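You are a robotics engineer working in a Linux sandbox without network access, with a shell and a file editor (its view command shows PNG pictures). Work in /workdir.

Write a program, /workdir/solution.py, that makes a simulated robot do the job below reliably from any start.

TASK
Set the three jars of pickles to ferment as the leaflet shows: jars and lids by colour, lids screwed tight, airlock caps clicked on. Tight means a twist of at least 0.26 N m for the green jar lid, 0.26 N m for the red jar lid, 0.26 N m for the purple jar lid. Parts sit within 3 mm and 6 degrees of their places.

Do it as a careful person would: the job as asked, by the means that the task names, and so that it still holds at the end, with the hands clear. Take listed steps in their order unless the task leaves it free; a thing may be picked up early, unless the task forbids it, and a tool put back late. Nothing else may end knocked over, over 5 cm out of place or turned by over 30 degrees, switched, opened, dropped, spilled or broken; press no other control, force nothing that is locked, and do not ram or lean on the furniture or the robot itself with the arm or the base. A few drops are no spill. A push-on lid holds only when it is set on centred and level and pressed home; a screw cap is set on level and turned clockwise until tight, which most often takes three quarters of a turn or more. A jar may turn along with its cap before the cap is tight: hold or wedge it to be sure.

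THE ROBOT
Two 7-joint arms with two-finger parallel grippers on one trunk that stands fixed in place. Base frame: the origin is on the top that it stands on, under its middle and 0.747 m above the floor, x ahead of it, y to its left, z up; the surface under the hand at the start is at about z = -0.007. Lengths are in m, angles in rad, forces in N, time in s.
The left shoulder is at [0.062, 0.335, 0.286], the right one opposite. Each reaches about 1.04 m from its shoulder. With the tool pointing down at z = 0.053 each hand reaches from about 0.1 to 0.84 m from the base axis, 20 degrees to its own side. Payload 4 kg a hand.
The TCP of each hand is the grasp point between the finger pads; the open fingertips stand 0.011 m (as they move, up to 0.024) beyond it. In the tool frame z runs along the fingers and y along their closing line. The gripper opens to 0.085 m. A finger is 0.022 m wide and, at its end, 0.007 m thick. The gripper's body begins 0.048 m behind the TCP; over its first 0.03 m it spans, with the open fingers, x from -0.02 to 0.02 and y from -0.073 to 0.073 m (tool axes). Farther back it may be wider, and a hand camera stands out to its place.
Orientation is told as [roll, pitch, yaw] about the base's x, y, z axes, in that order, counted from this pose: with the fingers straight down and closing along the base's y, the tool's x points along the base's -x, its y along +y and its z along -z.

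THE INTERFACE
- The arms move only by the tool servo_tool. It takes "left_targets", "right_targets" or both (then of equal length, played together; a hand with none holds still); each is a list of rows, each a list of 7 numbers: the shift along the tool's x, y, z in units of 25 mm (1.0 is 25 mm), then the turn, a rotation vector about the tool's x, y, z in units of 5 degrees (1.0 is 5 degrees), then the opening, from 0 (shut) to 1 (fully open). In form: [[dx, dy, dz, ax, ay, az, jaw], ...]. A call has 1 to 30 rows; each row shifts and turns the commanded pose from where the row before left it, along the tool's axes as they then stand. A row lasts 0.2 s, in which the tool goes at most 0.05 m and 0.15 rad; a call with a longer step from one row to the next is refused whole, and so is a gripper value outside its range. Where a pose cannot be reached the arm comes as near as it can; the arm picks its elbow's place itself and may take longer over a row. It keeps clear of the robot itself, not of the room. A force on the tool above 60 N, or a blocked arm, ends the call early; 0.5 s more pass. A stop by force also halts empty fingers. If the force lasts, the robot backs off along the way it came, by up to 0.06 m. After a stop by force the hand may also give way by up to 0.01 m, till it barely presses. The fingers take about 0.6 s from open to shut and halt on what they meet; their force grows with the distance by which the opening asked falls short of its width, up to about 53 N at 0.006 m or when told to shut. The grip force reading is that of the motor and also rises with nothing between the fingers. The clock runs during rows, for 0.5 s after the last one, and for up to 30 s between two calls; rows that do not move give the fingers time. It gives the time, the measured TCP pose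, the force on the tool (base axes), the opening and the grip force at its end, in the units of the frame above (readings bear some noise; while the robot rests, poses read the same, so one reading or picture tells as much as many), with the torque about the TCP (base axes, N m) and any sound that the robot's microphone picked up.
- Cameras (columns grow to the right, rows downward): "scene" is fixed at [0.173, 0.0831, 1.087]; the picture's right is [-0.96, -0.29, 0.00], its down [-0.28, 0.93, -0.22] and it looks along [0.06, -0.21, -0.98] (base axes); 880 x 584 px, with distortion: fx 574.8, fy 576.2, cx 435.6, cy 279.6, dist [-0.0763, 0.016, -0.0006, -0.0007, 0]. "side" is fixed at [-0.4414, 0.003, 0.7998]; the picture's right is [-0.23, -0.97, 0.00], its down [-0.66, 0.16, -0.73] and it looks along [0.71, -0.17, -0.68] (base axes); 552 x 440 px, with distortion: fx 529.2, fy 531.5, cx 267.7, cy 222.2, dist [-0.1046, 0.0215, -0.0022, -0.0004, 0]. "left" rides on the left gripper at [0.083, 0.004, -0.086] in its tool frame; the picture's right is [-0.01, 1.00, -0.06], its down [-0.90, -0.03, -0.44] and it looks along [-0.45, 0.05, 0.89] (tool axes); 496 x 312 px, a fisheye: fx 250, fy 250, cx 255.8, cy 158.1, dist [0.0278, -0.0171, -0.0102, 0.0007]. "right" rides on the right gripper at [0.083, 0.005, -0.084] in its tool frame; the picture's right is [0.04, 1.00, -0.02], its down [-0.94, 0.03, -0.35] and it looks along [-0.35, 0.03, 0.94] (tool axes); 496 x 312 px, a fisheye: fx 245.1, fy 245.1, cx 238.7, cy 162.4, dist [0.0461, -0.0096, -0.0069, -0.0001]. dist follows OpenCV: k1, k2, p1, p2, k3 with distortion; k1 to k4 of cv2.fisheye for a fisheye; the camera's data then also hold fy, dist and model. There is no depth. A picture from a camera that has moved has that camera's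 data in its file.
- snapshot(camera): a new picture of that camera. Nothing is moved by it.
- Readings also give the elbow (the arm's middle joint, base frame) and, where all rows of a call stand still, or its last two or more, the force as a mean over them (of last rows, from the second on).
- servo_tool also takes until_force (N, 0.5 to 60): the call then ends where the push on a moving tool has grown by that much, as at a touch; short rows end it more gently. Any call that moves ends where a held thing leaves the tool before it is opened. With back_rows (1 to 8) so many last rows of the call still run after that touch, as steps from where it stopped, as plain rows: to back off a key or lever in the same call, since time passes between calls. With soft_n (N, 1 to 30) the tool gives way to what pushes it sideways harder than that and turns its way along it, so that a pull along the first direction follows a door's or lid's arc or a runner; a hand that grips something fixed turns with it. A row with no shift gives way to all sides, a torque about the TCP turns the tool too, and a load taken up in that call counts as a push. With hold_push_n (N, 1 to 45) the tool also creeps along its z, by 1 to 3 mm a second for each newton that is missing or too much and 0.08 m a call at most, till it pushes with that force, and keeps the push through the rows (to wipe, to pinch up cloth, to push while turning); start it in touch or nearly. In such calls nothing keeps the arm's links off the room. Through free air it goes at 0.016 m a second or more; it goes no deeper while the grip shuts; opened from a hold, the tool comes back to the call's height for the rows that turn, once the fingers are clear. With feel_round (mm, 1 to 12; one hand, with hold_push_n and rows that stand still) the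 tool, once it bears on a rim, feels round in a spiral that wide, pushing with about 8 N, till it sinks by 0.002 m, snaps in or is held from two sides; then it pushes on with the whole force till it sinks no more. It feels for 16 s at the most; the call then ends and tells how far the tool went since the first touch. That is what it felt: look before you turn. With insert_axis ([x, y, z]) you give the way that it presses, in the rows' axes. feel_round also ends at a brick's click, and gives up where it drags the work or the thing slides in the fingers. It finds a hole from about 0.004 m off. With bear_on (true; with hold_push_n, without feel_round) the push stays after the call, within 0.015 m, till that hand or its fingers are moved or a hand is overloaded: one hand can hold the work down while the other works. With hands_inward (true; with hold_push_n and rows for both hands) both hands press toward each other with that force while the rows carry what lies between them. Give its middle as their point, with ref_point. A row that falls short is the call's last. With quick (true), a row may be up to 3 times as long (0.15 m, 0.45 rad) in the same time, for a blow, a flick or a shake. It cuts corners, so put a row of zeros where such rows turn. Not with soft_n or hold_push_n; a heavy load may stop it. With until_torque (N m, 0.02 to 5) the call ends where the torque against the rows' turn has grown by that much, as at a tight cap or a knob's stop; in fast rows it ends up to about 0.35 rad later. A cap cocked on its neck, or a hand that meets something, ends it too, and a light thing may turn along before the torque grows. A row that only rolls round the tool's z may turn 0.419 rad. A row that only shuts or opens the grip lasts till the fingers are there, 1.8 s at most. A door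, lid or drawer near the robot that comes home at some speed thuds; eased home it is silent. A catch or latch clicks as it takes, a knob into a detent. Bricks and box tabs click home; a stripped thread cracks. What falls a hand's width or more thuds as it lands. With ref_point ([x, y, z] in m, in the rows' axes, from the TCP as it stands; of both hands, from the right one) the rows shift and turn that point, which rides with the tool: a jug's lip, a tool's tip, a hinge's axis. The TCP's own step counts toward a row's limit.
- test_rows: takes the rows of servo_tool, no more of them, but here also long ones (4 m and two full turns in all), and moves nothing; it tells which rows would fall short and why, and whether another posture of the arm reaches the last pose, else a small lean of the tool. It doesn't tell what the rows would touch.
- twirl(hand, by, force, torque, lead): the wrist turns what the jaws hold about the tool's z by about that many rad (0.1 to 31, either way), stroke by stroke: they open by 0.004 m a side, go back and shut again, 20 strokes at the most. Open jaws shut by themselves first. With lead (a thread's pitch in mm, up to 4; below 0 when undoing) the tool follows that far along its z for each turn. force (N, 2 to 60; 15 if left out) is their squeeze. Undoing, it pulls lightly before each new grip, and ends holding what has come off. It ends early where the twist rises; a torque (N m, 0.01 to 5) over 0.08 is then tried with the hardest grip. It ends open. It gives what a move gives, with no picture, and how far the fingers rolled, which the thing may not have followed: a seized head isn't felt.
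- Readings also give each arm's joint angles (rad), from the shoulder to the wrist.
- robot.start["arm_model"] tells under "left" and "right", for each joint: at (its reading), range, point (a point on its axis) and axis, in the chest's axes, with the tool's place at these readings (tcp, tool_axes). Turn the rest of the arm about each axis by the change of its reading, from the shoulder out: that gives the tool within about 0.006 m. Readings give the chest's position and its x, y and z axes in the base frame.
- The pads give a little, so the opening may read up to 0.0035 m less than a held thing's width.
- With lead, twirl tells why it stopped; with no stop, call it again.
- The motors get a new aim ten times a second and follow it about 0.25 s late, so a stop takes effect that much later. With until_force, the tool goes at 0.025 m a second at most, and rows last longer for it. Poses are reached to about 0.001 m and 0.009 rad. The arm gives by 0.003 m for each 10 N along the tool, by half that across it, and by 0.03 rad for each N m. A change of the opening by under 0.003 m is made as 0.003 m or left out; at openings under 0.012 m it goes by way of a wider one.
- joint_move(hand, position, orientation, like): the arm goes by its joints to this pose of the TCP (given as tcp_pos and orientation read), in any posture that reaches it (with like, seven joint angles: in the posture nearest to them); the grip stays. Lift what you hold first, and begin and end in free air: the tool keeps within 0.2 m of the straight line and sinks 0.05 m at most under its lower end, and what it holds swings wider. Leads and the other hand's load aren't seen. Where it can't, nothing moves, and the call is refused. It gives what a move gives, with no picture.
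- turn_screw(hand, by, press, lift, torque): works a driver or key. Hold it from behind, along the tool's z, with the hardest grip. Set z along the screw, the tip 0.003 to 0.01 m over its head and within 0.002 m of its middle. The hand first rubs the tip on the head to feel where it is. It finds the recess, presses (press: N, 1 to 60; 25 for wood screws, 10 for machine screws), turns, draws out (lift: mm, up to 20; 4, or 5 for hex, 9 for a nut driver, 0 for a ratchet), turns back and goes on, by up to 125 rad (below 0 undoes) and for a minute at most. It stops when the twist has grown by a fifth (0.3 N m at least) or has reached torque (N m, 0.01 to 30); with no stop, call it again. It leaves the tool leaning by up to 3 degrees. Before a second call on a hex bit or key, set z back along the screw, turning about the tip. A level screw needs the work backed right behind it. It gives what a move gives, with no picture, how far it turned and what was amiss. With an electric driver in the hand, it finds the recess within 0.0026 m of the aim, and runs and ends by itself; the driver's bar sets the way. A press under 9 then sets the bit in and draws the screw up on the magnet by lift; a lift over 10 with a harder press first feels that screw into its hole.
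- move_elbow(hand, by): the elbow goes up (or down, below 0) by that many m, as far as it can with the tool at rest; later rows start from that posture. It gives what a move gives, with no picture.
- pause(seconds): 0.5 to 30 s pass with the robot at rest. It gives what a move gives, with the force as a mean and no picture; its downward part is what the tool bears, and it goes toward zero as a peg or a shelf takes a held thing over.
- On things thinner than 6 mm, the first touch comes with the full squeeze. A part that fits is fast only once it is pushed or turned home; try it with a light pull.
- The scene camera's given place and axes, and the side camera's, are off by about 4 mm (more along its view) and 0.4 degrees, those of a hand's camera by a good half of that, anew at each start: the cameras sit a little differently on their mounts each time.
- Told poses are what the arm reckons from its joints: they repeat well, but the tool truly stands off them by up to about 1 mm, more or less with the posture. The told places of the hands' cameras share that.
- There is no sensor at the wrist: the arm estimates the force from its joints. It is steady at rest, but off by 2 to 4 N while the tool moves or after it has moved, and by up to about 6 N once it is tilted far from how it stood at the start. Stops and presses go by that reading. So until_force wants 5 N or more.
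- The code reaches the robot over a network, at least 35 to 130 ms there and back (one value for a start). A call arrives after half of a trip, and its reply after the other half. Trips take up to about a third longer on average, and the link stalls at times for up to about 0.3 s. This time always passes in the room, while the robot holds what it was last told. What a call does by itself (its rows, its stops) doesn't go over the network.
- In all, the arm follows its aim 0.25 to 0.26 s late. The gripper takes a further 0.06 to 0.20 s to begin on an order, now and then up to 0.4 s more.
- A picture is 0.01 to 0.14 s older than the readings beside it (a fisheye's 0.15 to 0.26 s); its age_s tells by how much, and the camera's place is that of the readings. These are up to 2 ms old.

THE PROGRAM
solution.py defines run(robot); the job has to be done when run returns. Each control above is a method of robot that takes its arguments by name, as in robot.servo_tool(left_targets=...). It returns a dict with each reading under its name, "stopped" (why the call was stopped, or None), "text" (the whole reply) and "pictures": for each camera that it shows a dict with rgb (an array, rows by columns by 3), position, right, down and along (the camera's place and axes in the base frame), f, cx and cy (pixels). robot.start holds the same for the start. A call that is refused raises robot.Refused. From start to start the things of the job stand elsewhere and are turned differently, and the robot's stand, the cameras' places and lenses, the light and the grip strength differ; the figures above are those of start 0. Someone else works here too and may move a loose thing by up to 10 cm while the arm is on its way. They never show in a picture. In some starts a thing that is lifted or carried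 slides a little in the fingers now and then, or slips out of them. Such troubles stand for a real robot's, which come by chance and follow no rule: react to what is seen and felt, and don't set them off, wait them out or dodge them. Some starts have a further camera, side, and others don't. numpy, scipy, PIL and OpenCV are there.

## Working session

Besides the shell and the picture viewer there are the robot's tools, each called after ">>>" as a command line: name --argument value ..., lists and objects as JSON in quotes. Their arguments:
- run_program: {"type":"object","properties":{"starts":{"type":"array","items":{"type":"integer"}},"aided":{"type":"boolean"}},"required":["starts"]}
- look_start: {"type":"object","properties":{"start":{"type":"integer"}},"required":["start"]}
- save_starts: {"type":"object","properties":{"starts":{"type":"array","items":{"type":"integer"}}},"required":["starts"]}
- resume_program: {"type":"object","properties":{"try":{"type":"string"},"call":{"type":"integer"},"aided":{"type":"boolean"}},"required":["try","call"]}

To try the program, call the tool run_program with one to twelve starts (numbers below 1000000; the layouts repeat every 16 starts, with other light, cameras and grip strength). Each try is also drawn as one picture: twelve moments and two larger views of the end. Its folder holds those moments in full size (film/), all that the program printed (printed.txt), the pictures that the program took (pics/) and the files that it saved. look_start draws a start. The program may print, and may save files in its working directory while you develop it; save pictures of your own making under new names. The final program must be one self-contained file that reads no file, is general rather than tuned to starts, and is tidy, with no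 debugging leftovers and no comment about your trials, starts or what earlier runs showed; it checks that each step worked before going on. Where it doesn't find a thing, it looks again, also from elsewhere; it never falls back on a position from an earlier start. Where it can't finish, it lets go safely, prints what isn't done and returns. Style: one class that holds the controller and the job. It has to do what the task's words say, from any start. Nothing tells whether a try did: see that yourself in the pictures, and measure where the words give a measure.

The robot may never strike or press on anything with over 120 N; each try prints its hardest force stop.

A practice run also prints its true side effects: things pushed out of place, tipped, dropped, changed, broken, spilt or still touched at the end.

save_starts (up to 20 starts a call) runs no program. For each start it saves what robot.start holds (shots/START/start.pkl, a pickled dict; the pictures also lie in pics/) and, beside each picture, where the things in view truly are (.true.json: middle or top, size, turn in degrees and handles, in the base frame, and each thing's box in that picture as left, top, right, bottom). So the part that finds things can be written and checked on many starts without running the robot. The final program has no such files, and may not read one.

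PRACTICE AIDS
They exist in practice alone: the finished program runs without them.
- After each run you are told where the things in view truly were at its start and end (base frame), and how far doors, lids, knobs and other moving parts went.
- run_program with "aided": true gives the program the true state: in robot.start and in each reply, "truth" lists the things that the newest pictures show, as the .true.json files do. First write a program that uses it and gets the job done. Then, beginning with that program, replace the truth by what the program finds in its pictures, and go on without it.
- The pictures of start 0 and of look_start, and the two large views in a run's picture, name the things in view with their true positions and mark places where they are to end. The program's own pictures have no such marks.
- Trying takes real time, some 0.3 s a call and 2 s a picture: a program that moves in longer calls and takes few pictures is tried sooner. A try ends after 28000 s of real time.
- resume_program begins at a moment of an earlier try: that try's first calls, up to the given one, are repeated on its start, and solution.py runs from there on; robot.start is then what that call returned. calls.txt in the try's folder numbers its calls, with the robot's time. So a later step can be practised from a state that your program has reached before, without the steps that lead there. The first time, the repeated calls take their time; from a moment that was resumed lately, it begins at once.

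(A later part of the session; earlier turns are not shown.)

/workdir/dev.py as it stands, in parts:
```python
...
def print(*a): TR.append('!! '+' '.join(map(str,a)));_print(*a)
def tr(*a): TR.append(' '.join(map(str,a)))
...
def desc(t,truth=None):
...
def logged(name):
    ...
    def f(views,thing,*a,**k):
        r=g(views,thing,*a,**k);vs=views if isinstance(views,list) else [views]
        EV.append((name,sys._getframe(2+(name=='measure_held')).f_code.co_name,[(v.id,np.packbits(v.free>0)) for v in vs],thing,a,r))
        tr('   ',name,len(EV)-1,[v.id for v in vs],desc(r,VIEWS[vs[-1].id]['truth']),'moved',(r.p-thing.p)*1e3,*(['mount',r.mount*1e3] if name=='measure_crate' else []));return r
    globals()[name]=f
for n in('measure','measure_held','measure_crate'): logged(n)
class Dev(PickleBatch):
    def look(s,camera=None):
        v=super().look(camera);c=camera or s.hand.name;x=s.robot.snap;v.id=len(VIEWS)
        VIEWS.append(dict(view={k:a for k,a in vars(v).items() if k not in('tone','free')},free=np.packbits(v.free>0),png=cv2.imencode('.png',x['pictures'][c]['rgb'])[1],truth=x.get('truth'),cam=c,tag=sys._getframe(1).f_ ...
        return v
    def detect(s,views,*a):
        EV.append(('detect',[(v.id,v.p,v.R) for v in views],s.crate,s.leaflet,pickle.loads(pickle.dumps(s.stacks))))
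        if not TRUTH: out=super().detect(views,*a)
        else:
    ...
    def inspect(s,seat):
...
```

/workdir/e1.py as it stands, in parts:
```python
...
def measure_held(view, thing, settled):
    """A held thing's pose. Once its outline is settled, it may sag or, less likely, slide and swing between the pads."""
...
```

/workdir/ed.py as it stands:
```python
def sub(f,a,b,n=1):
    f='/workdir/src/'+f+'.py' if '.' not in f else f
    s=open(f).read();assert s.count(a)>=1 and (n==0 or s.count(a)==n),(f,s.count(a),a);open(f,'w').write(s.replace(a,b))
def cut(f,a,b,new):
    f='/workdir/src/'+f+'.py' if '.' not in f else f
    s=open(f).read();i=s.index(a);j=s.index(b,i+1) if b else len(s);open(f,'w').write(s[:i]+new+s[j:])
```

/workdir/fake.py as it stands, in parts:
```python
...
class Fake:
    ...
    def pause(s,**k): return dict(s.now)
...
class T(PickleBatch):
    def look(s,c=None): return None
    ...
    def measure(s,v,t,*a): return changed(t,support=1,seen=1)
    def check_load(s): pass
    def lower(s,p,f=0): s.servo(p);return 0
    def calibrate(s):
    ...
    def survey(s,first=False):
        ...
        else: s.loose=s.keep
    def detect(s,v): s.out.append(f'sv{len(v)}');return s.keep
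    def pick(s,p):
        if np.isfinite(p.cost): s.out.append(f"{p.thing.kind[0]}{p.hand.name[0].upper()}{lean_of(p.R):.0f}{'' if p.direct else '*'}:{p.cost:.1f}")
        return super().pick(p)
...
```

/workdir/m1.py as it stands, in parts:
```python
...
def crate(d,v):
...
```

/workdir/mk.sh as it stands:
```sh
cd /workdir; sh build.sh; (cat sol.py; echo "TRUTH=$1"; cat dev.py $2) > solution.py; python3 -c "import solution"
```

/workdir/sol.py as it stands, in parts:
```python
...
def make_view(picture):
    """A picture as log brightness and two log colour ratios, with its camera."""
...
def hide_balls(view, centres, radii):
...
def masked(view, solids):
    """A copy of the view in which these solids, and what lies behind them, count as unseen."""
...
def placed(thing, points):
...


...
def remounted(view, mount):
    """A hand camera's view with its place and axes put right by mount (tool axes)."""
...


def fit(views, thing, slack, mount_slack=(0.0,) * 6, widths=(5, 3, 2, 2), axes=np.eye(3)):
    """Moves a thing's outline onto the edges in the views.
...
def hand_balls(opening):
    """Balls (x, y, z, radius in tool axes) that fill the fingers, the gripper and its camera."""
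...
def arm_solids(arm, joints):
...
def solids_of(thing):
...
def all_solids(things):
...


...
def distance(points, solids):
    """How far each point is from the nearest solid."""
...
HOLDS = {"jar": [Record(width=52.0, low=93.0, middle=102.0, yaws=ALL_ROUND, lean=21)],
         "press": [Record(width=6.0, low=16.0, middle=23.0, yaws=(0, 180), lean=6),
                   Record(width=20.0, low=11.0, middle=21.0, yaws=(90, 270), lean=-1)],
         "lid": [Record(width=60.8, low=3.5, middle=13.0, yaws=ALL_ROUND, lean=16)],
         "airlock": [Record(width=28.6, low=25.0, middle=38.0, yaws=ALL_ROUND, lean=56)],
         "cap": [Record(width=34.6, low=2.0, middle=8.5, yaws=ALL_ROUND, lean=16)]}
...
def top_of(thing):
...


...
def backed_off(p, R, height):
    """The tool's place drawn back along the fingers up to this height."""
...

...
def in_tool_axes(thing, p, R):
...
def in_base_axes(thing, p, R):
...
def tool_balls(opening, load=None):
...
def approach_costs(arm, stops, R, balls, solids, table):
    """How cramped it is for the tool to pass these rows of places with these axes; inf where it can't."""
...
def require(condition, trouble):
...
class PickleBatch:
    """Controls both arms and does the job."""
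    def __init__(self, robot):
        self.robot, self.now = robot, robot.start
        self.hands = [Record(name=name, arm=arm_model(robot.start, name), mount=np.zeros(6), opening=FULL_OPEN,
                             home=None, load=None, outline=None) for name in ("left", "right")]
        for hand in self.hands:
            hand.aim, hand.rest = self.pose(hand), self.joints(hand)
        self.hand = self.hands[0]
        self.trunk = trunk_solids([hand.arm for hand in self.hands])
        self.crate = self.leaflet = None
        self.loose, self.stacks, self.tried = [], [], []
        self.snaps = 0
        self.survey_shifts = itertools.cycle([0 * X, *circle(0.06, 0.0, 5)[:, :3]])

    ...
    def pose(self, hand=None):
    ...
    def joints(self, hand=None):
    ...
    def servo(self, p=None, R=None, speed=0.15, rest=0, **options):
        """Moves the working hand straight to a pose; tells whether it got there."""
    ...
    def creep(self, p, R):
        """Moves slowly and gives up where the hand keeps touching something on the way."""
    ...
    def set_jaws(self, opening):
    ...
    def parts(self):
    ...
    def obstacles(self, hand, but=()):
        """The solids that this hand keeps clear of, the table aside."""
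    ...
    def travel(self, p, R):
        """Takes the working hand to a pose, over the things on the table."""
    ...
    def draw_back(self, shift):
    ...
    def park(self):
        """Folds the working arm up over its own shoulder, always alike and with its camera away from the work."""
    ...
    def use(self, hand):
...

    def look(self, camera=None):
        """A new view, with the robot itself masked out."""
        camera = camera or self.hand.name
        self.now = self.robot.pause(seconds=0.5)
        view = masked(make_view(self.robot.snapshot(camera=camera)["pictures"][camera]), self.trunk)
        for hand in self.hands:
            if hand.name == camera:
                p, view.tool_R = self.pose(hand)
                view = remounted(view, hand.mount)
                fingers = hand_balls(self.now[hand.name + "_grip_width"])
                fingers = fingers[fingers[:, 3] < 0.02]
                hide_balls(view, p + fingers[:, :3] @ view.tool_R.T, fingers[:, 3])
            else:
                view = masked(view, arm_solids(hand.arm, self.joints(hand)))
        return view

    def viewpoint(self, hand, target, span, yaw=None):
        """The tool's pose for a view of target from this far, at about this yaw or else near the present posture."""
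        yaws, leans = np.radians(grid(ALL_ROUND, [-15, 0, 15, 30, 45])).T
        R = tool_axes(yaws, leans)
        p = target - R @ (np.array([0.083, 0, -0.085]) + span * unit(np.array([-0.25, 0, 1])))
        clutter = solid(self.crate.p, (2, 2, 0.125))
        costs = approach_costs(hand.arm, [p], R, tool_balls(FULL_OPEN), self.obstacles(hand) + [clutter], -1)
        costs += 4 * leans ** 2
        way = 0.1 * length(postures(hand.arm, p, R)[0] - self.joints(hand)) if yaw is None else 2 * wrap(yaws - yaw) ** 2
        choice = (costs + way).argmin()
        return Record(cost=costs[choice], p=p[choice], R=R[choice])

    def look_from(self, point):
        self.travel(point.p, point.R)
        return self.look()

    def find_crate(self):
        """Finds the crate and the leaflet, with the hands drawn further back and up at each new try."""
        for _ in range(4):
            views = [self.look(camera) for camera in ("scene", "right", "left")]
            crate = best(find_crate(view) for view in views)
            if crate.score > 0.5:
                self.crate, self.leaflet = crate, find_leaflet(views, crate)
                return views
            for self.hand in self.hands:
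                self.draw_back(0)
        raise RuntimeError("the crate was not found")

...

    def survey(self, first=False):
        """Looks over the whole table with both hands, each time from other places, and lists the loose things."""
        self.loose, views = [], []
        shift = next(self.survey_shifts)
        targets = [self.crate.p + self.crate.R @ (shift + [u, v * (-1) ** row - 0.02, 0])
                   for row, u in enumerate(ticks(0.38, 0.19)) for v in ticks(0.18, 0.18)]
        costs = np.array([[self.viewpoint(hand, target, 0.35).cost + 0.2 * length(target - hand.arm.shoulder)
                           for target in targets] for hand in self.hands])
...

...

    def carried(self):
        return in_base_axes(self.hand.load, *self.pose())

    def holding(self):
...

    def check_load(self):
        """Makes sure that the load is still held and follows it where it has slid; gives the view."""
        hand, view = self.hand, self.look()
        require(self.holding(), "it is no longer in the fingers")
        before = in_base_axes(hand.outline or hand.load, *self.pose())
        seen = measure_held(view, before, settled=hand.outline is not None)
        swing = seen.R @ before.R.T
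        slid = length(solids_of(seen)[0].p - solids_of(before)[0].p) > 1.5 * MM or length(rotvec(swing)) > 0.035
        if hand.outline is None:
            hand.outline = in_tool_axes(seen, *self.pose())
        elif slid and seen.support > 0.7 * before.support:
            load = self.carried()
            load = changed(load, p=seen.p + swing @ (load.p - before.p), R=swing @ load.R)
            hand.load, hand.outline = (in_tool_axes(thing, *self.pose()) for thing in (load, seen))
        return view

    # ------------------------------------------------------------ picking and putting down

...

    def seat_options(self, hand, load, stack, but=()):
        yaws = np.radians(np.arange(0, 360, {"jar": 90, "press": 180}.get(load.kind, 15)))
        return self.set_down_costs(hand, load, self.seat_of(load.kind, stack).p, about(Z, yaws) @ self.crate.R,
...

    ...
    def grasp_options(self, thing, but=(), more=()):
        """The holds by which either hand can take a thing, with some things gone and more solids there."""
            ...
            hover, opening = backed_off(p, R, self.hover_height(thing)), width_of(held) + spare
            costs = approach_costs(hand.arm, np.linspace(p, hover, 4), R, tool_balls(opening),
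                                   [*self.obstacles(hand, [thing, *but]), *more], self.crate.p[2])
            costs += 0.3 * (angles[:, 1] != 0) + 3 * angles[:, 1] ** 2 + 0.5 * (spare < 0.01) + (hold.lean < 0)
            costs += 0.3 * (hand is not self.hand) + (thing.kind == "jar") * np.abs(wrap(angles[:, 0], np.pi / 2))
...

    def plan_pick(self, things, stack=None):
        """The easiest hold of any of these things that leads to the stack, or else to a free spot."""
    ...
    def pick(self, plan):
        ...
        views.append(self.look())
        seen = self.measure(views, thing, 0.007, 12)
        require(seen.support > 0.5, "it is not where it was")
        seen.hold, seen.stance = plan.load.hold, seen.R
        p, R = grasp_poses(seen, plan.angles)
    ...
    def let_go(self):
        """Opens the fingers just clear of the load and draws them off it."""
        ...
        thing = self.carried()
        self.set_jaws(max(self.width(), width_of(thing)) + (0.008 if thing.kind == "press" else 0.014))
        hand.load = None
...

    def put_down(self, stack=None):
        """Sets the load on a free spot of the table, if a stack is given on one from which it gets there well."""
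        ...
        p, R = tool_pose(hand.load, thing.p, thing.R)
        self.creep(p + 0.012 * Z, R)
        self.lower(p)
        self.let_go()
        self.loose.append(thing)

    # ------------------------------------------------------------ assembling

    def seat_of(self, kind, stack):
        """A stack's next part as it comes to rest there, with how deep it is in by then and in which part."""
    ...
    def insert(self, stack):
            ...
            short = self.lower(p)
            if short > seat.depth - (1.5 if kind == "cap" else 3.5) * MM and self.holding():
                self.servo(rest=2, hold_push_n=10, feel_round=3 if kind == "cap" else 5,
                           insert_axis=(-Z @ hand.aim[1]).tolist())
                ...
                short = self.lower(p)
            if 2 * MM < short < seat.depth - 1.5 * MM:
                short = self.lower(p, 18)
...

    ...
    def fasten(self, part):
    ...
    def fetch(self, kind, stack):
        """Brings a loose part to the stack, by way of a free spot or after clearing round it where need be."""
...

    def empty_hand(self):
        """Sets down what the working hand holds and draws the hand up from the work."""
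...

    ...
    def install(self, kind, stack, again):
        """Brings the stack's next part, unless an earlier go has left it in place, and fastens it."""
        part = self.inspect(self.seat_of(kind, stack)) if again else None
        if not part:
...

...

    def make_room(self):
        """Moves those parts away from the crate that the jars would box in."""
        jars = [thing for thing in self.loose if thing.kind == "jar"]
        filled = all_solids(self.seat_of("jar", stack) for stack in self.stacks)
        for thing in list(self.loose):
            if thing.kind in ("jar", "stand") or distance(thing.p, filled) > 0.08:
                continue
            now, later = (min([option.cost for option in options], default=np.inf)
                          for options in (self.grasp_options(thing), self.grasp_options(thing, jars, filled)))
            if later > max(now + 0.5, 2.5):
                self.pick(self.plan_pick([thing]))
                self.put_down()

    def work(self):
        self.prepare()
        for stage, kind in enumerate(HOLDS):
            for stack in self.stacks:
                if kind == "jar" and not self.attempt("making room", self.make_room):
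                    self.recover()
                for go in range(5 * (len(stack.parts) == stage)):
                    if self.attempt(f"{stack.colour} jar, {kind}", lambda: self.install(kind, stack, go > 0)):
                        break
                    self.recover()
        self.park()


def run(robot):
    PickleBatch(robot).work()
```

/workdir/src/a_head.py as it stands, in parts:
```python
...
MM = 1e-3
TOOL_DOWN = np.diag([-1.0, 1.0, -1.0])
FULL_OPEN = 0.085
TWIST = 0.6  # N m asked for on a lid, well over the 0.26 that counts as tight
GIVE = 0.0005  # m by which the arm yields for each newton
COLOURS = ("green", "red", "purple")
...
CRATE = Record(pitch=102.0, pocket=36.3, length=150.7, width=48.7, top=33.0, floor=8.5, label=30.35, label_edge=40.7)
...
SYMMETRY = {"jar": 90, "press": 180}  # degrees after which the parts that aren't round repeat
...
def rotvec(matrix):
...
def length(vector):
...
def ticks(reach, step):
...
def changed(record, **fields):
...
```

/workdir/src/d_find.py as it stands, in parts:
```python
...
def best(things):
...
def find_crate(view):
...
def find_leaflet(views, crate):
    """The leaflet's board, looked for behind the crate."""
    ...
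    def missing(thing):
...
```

View /workdir/v/a.jpg

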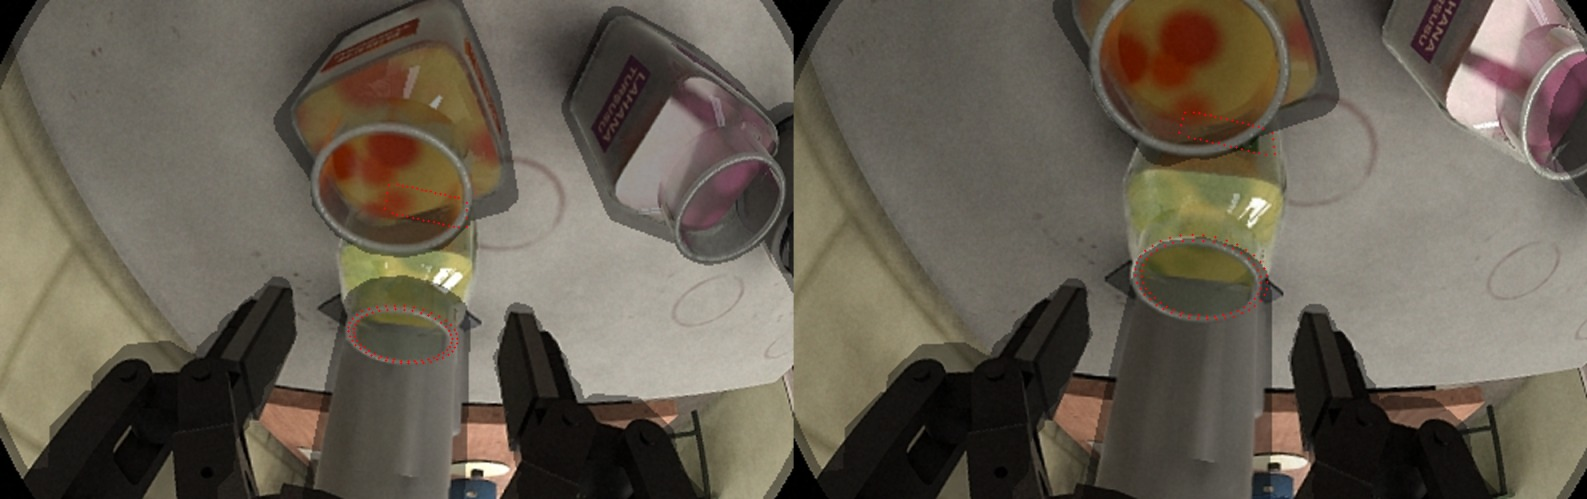

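```bash
cd /workdir && cat > e2.py <<'E'
from ed import *
sub('a_head','FULL_OPEN = 0.085\n','FULL_OPEN = 0.085\nEYE = np.array([0.083, 0.0, -0.085])  # about where a hand\'s camera is, in tool axes\n')
cut('g_job','    def look(self','    def viewpoint','''    def look(self, camera=None):
        """A new view, from the working hand unless another camera is named, with that hand's fingers masked out."""
        camera = camera or self.hand.name
        self.now = self.robot.pause(seconds=0.5)
        view = make_view(self.robot.snapshot(camera=camera)["pictures"][camera])
        for hand in self.hands:
            if hand.name == camera:
                p, view.tool_R = self.pose(hand)
                view = remounted(view, hand.mount)
                fingers = hand_balls(self.now[hand.name + "_grip_width"])
                fingers = fingers[fingers[:, 3] < 0.02]
                hide_balls(view, p + fingers[:, :3] @ view.tool_R.T, fingers[:, 3])
        return view

    def look_far(self, camera):
        """The same with the rest of the robot masked out as well."""
        arms = [body for hand in self.hands if hand.name != camera for body in arm_solids(hand.arm, self.joints(hand))]
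        return masked(self.look(camera), self.trunk + arms)

''')
sub('g_job','np.array([0.083, 0, -0.085])','EYE')
sub('g_job','''        self.travel(point.p, point.R)
        return self.look()''','''        self.travel(point.p, point.R)
        return self.look_far(self.hand.name)''')
sub('g_job','[self.look(camera) for camera in','[self.look_far(camera) for camera in')
cut('g_job','    def survey(self','    def carried','''    def survey(self):
        """Views of the whole table from both hands, each time from other places."""
        views, shift = [], next(self.survey_shifts)
        targets = [self.crate.p + self.crate.R @ (shift + [u, v * (-1) ** row - 0.02, 0])
                   for row, u in enumerate(ticks(0.38, 0.19)) for v in ticks(0.18, 0.18)]
        costs = np.array([[self.viewpoint(hand, target, 0.35).cost + 0.2 * length(target - hand.arm.shoulder)
                           for target in targets] for hand in self.hands])
        for hand, own in sorted(zip(self.hands, costs), key=lambda pair: pair[0] is not self.hand):
            self.use(hand)
            self.set_jaws(FULL_OPEN)
            views += [] if hand.mount.any() else self.calibrate()
            for target in itertools.compress(targets, own <= np.minimum(costs.min(0), 10)):
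                views.append(self.look_from(self.viewpoint(hand, target, 0.35)))
        return views

    def take_stock(self):
        """Lists the loose things anew, and looks again from elsewhere if a part is missing."""
        views = []
        for _ in range(2):
            views += self.survey()
            self.leaflet = fit(views, self.leaflet, [0.01, 0.01, 0.005, 0, 0, 0.03, 0.03], widths=(10, 6, 4, 3))
            self.loose = find_loose(views, self.crate, [self.leaflet, *self.parts()])
            if sum(thing.kind in HOLDS for thing in self.loose + self.parts()) == len(HOLDS) * len(COLOURS):
                break
        self.unsure = False

    def unhidden(self, view, thing):
        """The view with all that stands in front of a thing masked out."""
        depth = length((thing.p - view.p)[:2]) if thing.kind != "crate" else np.inf
        return masked(view, all_solids(other for other in self.loose + self.parts()
                                       if top_of(other) > thing.p[2] + 0.015
                                       and length((other.p - view.p)[:2]) < depth - 0.01))

    def measure(self, views, thing, reach, swing):
        load = solids_of(self.carried()) if self.hand.load else []
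        return measure([masked(self.unhidden(view, thing), load) for view in views], thing, reach, swing)

''')
cut('g_job','    def check_load','    # ------------------------------------------------------------ picking','''    def check_load(self):
        """Makes sure that the load is still held and follows it where it has slid; gives the view."""
        hand, view = self.hand, self.look()
        require(self.holding(), "it is no longer in the fingers")
        before = in_base_axes(hand.outline or hand.load, *self.pose())
        seen = measure_held(self.unhidden(view, before), before, settled=hand.outline is not None)
        start, end = (placed(thing, before.hold.middle * Z) for thing in (before, seen))
        swing = seen.R @ before.R.T
        if hand.outline is None:
            hand.outline = in_tool_axes(seen, *self.pose())
        elif (length(end - start) > 1.8 * MM or length(rotvec(swing)) > 0.035) and seen.support > 0.6 * before.support:
            hand.load, hand.outline = (
                in_tool_axes(changed(thing, p=end + swing @ (thing.p - start), R=swing @ thing.R), *self.pose())
                for thing in (self.carried(), before))
        return view

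''')
sub('g_job','np.arange(0, 360, {"jar": 90, "press": 180}.get(load.kind, 15))','np.arange(0, 360, SYMMETRY.get(load.kind, 15))')
sub('g_job','''            costs = approach_costs(hand.arm, np.linspace(p, hover, 4), R, tool_balls(opening),
                                   [*self.obstacles(hand, [thing, *but]), *more], self.crate.p[2])
''','''            solids = [*self.obstacles(hand, [thing, *but]), *more]
            costs = approach_costs(hand.arm, np.linspace(p, hover, 4), R, tool_balls(opening), solids, self.crate.p[2])
            costs += 2 * (distance(np.linspace(p + R @ EYE, solids_of(thing)[0].p, 12), solids).min(0) < 0)
''')
sub('g_job','''        seen = self.measure(views, thing, 0.007, 12)
        require(seen.support > 0.5, "it is not where it was")
''','''        sightings = [self.measure(views, thing, 0.007, swing) for swing in (0, 9, 90)]
        seen = best(changed(one, score=one.score - 0.04 * doubt) for doubt, one in enumerate(sightings))
        require(seen.support > 0.5 and seen.seen > 0.25, "it is not where it was")
''')
sub('g_job','(0.008 if thing.kind == "press" else 0.014)','(0.005 if thing.kind == "press" else 0.014)')
sub('g_job','''        self.creep(p + 0.012 * Z, R)
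        self.lower(p)
        self.let_go()
        self.loose.append(thing)
''','''        self.loose.append(thing)
        self.creep(p + 0.012 * Z, R)
        require(self.lower(p) < 4 * MM, "the spot is not free")
        self.let_go()
''')
sub('g_job','''            if short > seat.depth - (1.5 if kind == "cap" else 3.5) * MM and self.holding():
''','''            if short > 0.55 * seat.depth and self.holding():
''')
sub('g_job','if 2 * MM < short < seat.depth - 1.5 * MM:','if 2 * MM < short < 0.8 * seat.depth:')
cut('g_job','    def empty_hand',None,'''    def make_room(self):
        """Moves those parts away from the crate that the jars would box in."""
        jars = [thing for thing in self.loose if thing.kind == "jar"]
        filled = all_solids(self.seat_of("jar", stack) for stack in self.stacks)
        for thing in list(self.loose):
            if thing.kind in ("jar", "stand") or distance(thing.p, filled) > 0.08:
                continue
            now, later = (min([option.cost for option in options], default=np.inf)
                          for options in (self.grasp_options(thing), self.grasp_options(thing, jars, filled)))
            if later > max(now + 0.5, 2.5):
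                plan = self.plan_pick([thing])
                if np.isfinite(plan.cost):
                    self.pick(plan)
                    self.put_down()

    def install(self, kind, stack, again):
        """Brings the stack's next part, unless an earlier go has left it in place, and fastens it."""
        if self.unsure:
            self.empty_hand()
        part = self.inspect(self.seat_of(kind, stack)) if again and self.loose else None
        if not part:
            if self.unsure:
                self.take_stock()
            if kind == "jar":
                self.make_room()
            self.snaps = 0
            self.fetch(kind, stack)
            part = self.inspect(self.seat_of(kind, stack))
        require(part, "it does not sit in its place")
        self.fasten(part)
        stack.parts.append(part)

    # ------------------------------------------------------------ the whole job

    def attempt(self, what, step, *arguments):
        """Runs a step and tells whether it went well; a trouble is reported."""
        try:
            step(*arguments)
        except (RuntimeError, self.robot.Refused) as trouble:
            print(f"{what}: {trouble}")
            self.unsure = True
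            return False
        return True

    def empty_hand(self):
        """Sets down what the working hand holds, on a free spot if it can, and draws the hand up from the work."""
        hand = self.hand
        for _ in range(3):
            if self.holding():
                self.servo(hand.aim[0] + 0.05 * Z, speed=0.05)
                self.attempt(f"setting the {hand.load.kind} down", self.put_down)
        if self.holding():
            self.lower(np.r_[hand.aim[0][:2], self.crate.p[2]])
        if hand.load:
            self.let_go()
        self.servo(backed_off(*hand.aim, max(hand.aim[0][2] + 0.01, self.crate.p[2] + 0.12)), speed=0.08)

    def prepare(self):
        views = self.find_crate()
        for self.hand in self.hands:
            self.draw_back(-0.04 * self.crate.R[:, 1])
        for self.hand in self.hands[::-1]:
            self.park()
        self.leaflet = find_leaflet(views[1:] + [self.look_far("scene")], self.crate)
        self.stacks = [Record(colour=colour, place=CRATE.pitch * (i - 1), parts=[])
                       for i, colour in enumerate(self.crate.colours)]

    def withdraw(self):
        self.empty_hand()
        self.park()

    def work(self):
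        if any(self.attempt("getting ready", self.prepare) for _ in range(2)):
            for (stage, kind), stack, go in itertools.product(enumerate(HOLDS), self.stacks, range(5)):
                if len(stack.parts) == stage:
                    self.attempt(f"{stack.colour} jar, {kind}", self.install, kind, stack, go > 0)
            self.attempt("withdrawing", self.withdraw)
        done = {stack.colour: len(stack.parts) for stack in self.stacks}
        for colour in COLOURS:
            left = list(HOLDS)[done.get(colour, 0):]
            print(f"{colour} jar: " + ("not done: " + ", ".join(left) if left else "done"))


def run(robot):
    PickleBatch(robot).work()
''')
sub('g_job','''        self.snaps = 0
        self.survey_shifts''','''        self.snaps, self.unsure = 0, True
        self.survey_shifts''')
cut('dev.py','    def detect(s','    def pick(s,p)','')
sub('dev.py','class Dev(','''_find_loose=find_loose
def find_loose(views,crate,fixed):
    EV.append(('detect',[(v.id,v.p,v.R) for v in views],crate,fixed[0],[Record(parts=pickle.loads(pickle.dumps(fixed[1:])))]))
    out=_find_loose(views,crate,fixed)
    for o in out: tr('    found',o.colour,desc(o,[t for v in views for t in VIEWS[v.id]['truth'] or []]),'score%.2f'%o.score)
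    return out
class Dev(''')
sub('dev.py','''    def pick(s,p)''','''    def look_far(s,c):
        v=super().look_far(c);VIEWS[v.id]['free']=np.packbits(v.free>0);return v
    def pick(s,p)''')
sub('dev.py',"r=g(views,thing,*a,**k);vs","r=g(views,thing,*a,**k)\n        if sys._getframe(1).f_code.co_name=='examined': return r\n        vs")
sub('dev.py',"sys._getframe(2+(name=='measure_held')).f_code.co_name,","sys._getframe(2+(name=='measure_held')).f_code.co_name.replace('<listcomp>','pick'),")
E
python3 e2.py && sh mk.sh 0; cat fake.py
```

```text
from dv import *;from tr import truth
class Fake:
    class Refused(Exception): pass
    def __init__(s,st):
        s.start=st;s.now={k:v for k,v in st.items() if k!='pictures'};s.now.update(stopped=None,text='torque asked snap')
        s.A={h:arm_model(st,h) for h in('left','right')};s.n=0;s.jm=0
    def put(s,h,p,R,q=None):
        Q,room=postures(s.A[h],p[None],R[None])
        if room[0]<.02 and q is None: print('   !! room',room,Q)
        s.now[h+'_tcp_pos']=p;s.now[h+'_orientation']=Rotation.from_matrix(R@TOOL_DOWN).as_euler('xyz');s.now[h+'_joint angles']=Q[0] if q is None else q
    def servo_tool(s,**k):
        h='left' if 'left_targets' in k else 'right';p=np.array(s.now[h+'_tcp_pos']);R=Rof(s.now[h+'_orientation']);s.n+=1
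        for r in np.array(k[h+'_targets']): assert length(r[:3])<2;p=p+R@r[:3]*.025;R=R@turn(np.radians(r[3:6]*5))
        s.put(h,p,R);s.now[h+'_grip_width']=r[6]*.085;return dict(s.now)
    def joint_move(s,hand,position,orientation,like): s.jm+=1;s.put(hand,np.array(position),Rof(orientation),like);return dict(s.now)
    def pause(s,**k): return dict(s.now)
    def twirl(s,**k): return dict(s.now,**{'fingers rolled':7})
class T(PickleBatch):
    def look(s,c=None): return None
    def width(s): return width_of(s.hand.load) if s.hand.load and s.hand.opening==0 else super().width()
    def measure(s,v,t,*a): return changed(t,support=1,seen=1)
    def check_load(s): pass
    def lower(s,p,f=0): s.servo(p);return 0
    def calibrate(s):
        for k in range(4):
            v=s.viewpoint(s.hand,s.crate.p,.26,heading(s.crate.R[:,0])+k*np.pi/2)
            if np.isfinite(v.cost): s.travel(v.p,v.R)
            else: s.out.append('nocal')
        return []
    def survey(s,first=False):
        s.keep=s.T if first else s.loose
        if FULL: super().survey(first)
        else: s.loose=s.keep
    def detect(s,v): s.out.append(f'sv{len(v)}');return s.keep
    def pick(s,p):
        if np.isfinite(p.cost): s.out.append(f"{p.thing.kind[0]}{p.hand.name[0].upper()}{lean_of(p.R):.0f}{'' if p.direct else '*'}:{p.cost:.1f}")
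        return super().pick(p)
import sol;sol.fit=lambda v,t,*a,**k:t;FULL=1
def world(i):
    c,l,_=pickle.load(open(f'v/w{i+16 if i==11 else i}.pkl','rb'))
    tt={(t['name'],*np.round(t['centre'][:2],3)):t for t in truth(i)}
    Th=true_things(tt.values(),c.scale)
    for t in true_things(truth((i+16)%32),c.scale):
        if all(length((t.p-o.p)[:2])>.04 for o in Th if o.kind==t.kind): Th.append(t)
    for t in Th:
        t.p[2]=c.p[2]
        if t.kind=='airlock' and distance(t.p+.005*Z,[b for o in Th if o.kind=='stand' for b in solids_of(changed(o,p=np.r_[o.p[:2],c.p[2]]))])<0: t.p[2]+=.006
        if t.tilt>45: t.R=about(Z,heading(c.R[:,0])+(0 if t.p[0]>.68 else -np.pi/2))@about(Y,np.pi/2);t.p=t.p+Z*.0135-t.R[:,2]*.026
    return c,l,Th
if __name__=='__main__':
  for i in map(int,sys.argv[1:]):
    st=pickle.load(open(f'shots/{i}/start.pkl','rb'));r=Fake(st);j=T(r);j.out=[];t=time.time()
    j.crate,j.leaflet,j.T=world(i)
    def prep():
        for j.hand in j.hands: j.draw_back(-.04*j.crate.R[:,1])
        for j.hand in j.hands[::-1]: j.park()
        j.survey(True);j.stacks=[Record(colour=c,place=102*(k-1),parts=[]) for k,c in enumerate(COLOURS)]
    j.prepare=prep
    try: j.work()
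    except RuntimeError as e: print('ERR',e)
    print(i,len(j.T),'%.0fs'%(time.time()-t),r.n,r.jm,*j.out,flush=True)
```

```bash
cd /workdir && python3 - <<'E'
from ed import *
sub('g_job',' if again and self.loose else None',' if again else None')
cut('fake.py','    def look(s','    def width','    def look(s,c=None): return None\n    look_far=look\n')
sub('fake.py','changed(t,support=1,seen=1)','changed(t,support=1,seen=1,score=1)')
cut('fake.py','    def survey(s','    def pick(s,p)','''    def take_stock(s):
        if FULL: s.out.append(f'sv{len(s.survey())}')
        s.loose=s.loose or s.T;s.unsure=False
''')
sub('fake.py','j.survey(True);','')
sub('fake.py','import sol;sol.fit=lambda v,t,*a,**k:t;FULL=1',"import sol;sol.print=lambda s:s.endswith(': done') or print('  ',s);FULL=1")
E
sh mk.sh 0; python3 fake.py 1 8 13
```

```text
   !! room [-0.076] [[ 0.011 -0.024  0.     1.869 -0.     1.295  3.13 ]]
   green jar, jar: it was not found
   red jar, jar: it was not found
   purple jar, jar: it was not found
   green jar, press: it was not found
   red jar, press: there is no free way for the arm
   purple jar, press: there is no free way for the arm
   green jar, lid: it was not found
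   red jar, lid: it was not found
   purple jar, lid: it was not found
   green jar, airlock: it was not found
   red jar, airlock: there is no free way for the arm
   purple jar, airlock: there is no free way for the arm
   green jar, cap: it was not found
   red jar, cap: it was not found
   purple jar, cap: it was not found
1 0 77s 95 352 sv15 sv15 sv15 sv15 sv15 sv15 sv15 sv15 sv15 sv15 sv15
   purple jar, airlock: no hand can take it
8 17 24s 239 144 sv15 jR0:0.1 jR0:0.4 jR0:0.3 pR0:0.1 pR0:0.3 pR5:0.7 lR0:0.2 lR0:0.3 lL5:0.9 aR35:5.4 aR0*:7.3 aR50:4.5 sv15 cR0:0.4 cR0:0.1 cR0:0.3
13 15 15s 248 111 sv15 jR15:1.0 jR0:0.1 jR0:0.1 pR0:0.2 pL0:0.5 pL20*:7.9 pL0:0.1 lL5:0.6 lL0:0.3 lL0:0.2 aR0:0.4 aR0:0.1 aR0:0.2 cR0:0.1 cR0:0.1 cR10:0.7
```

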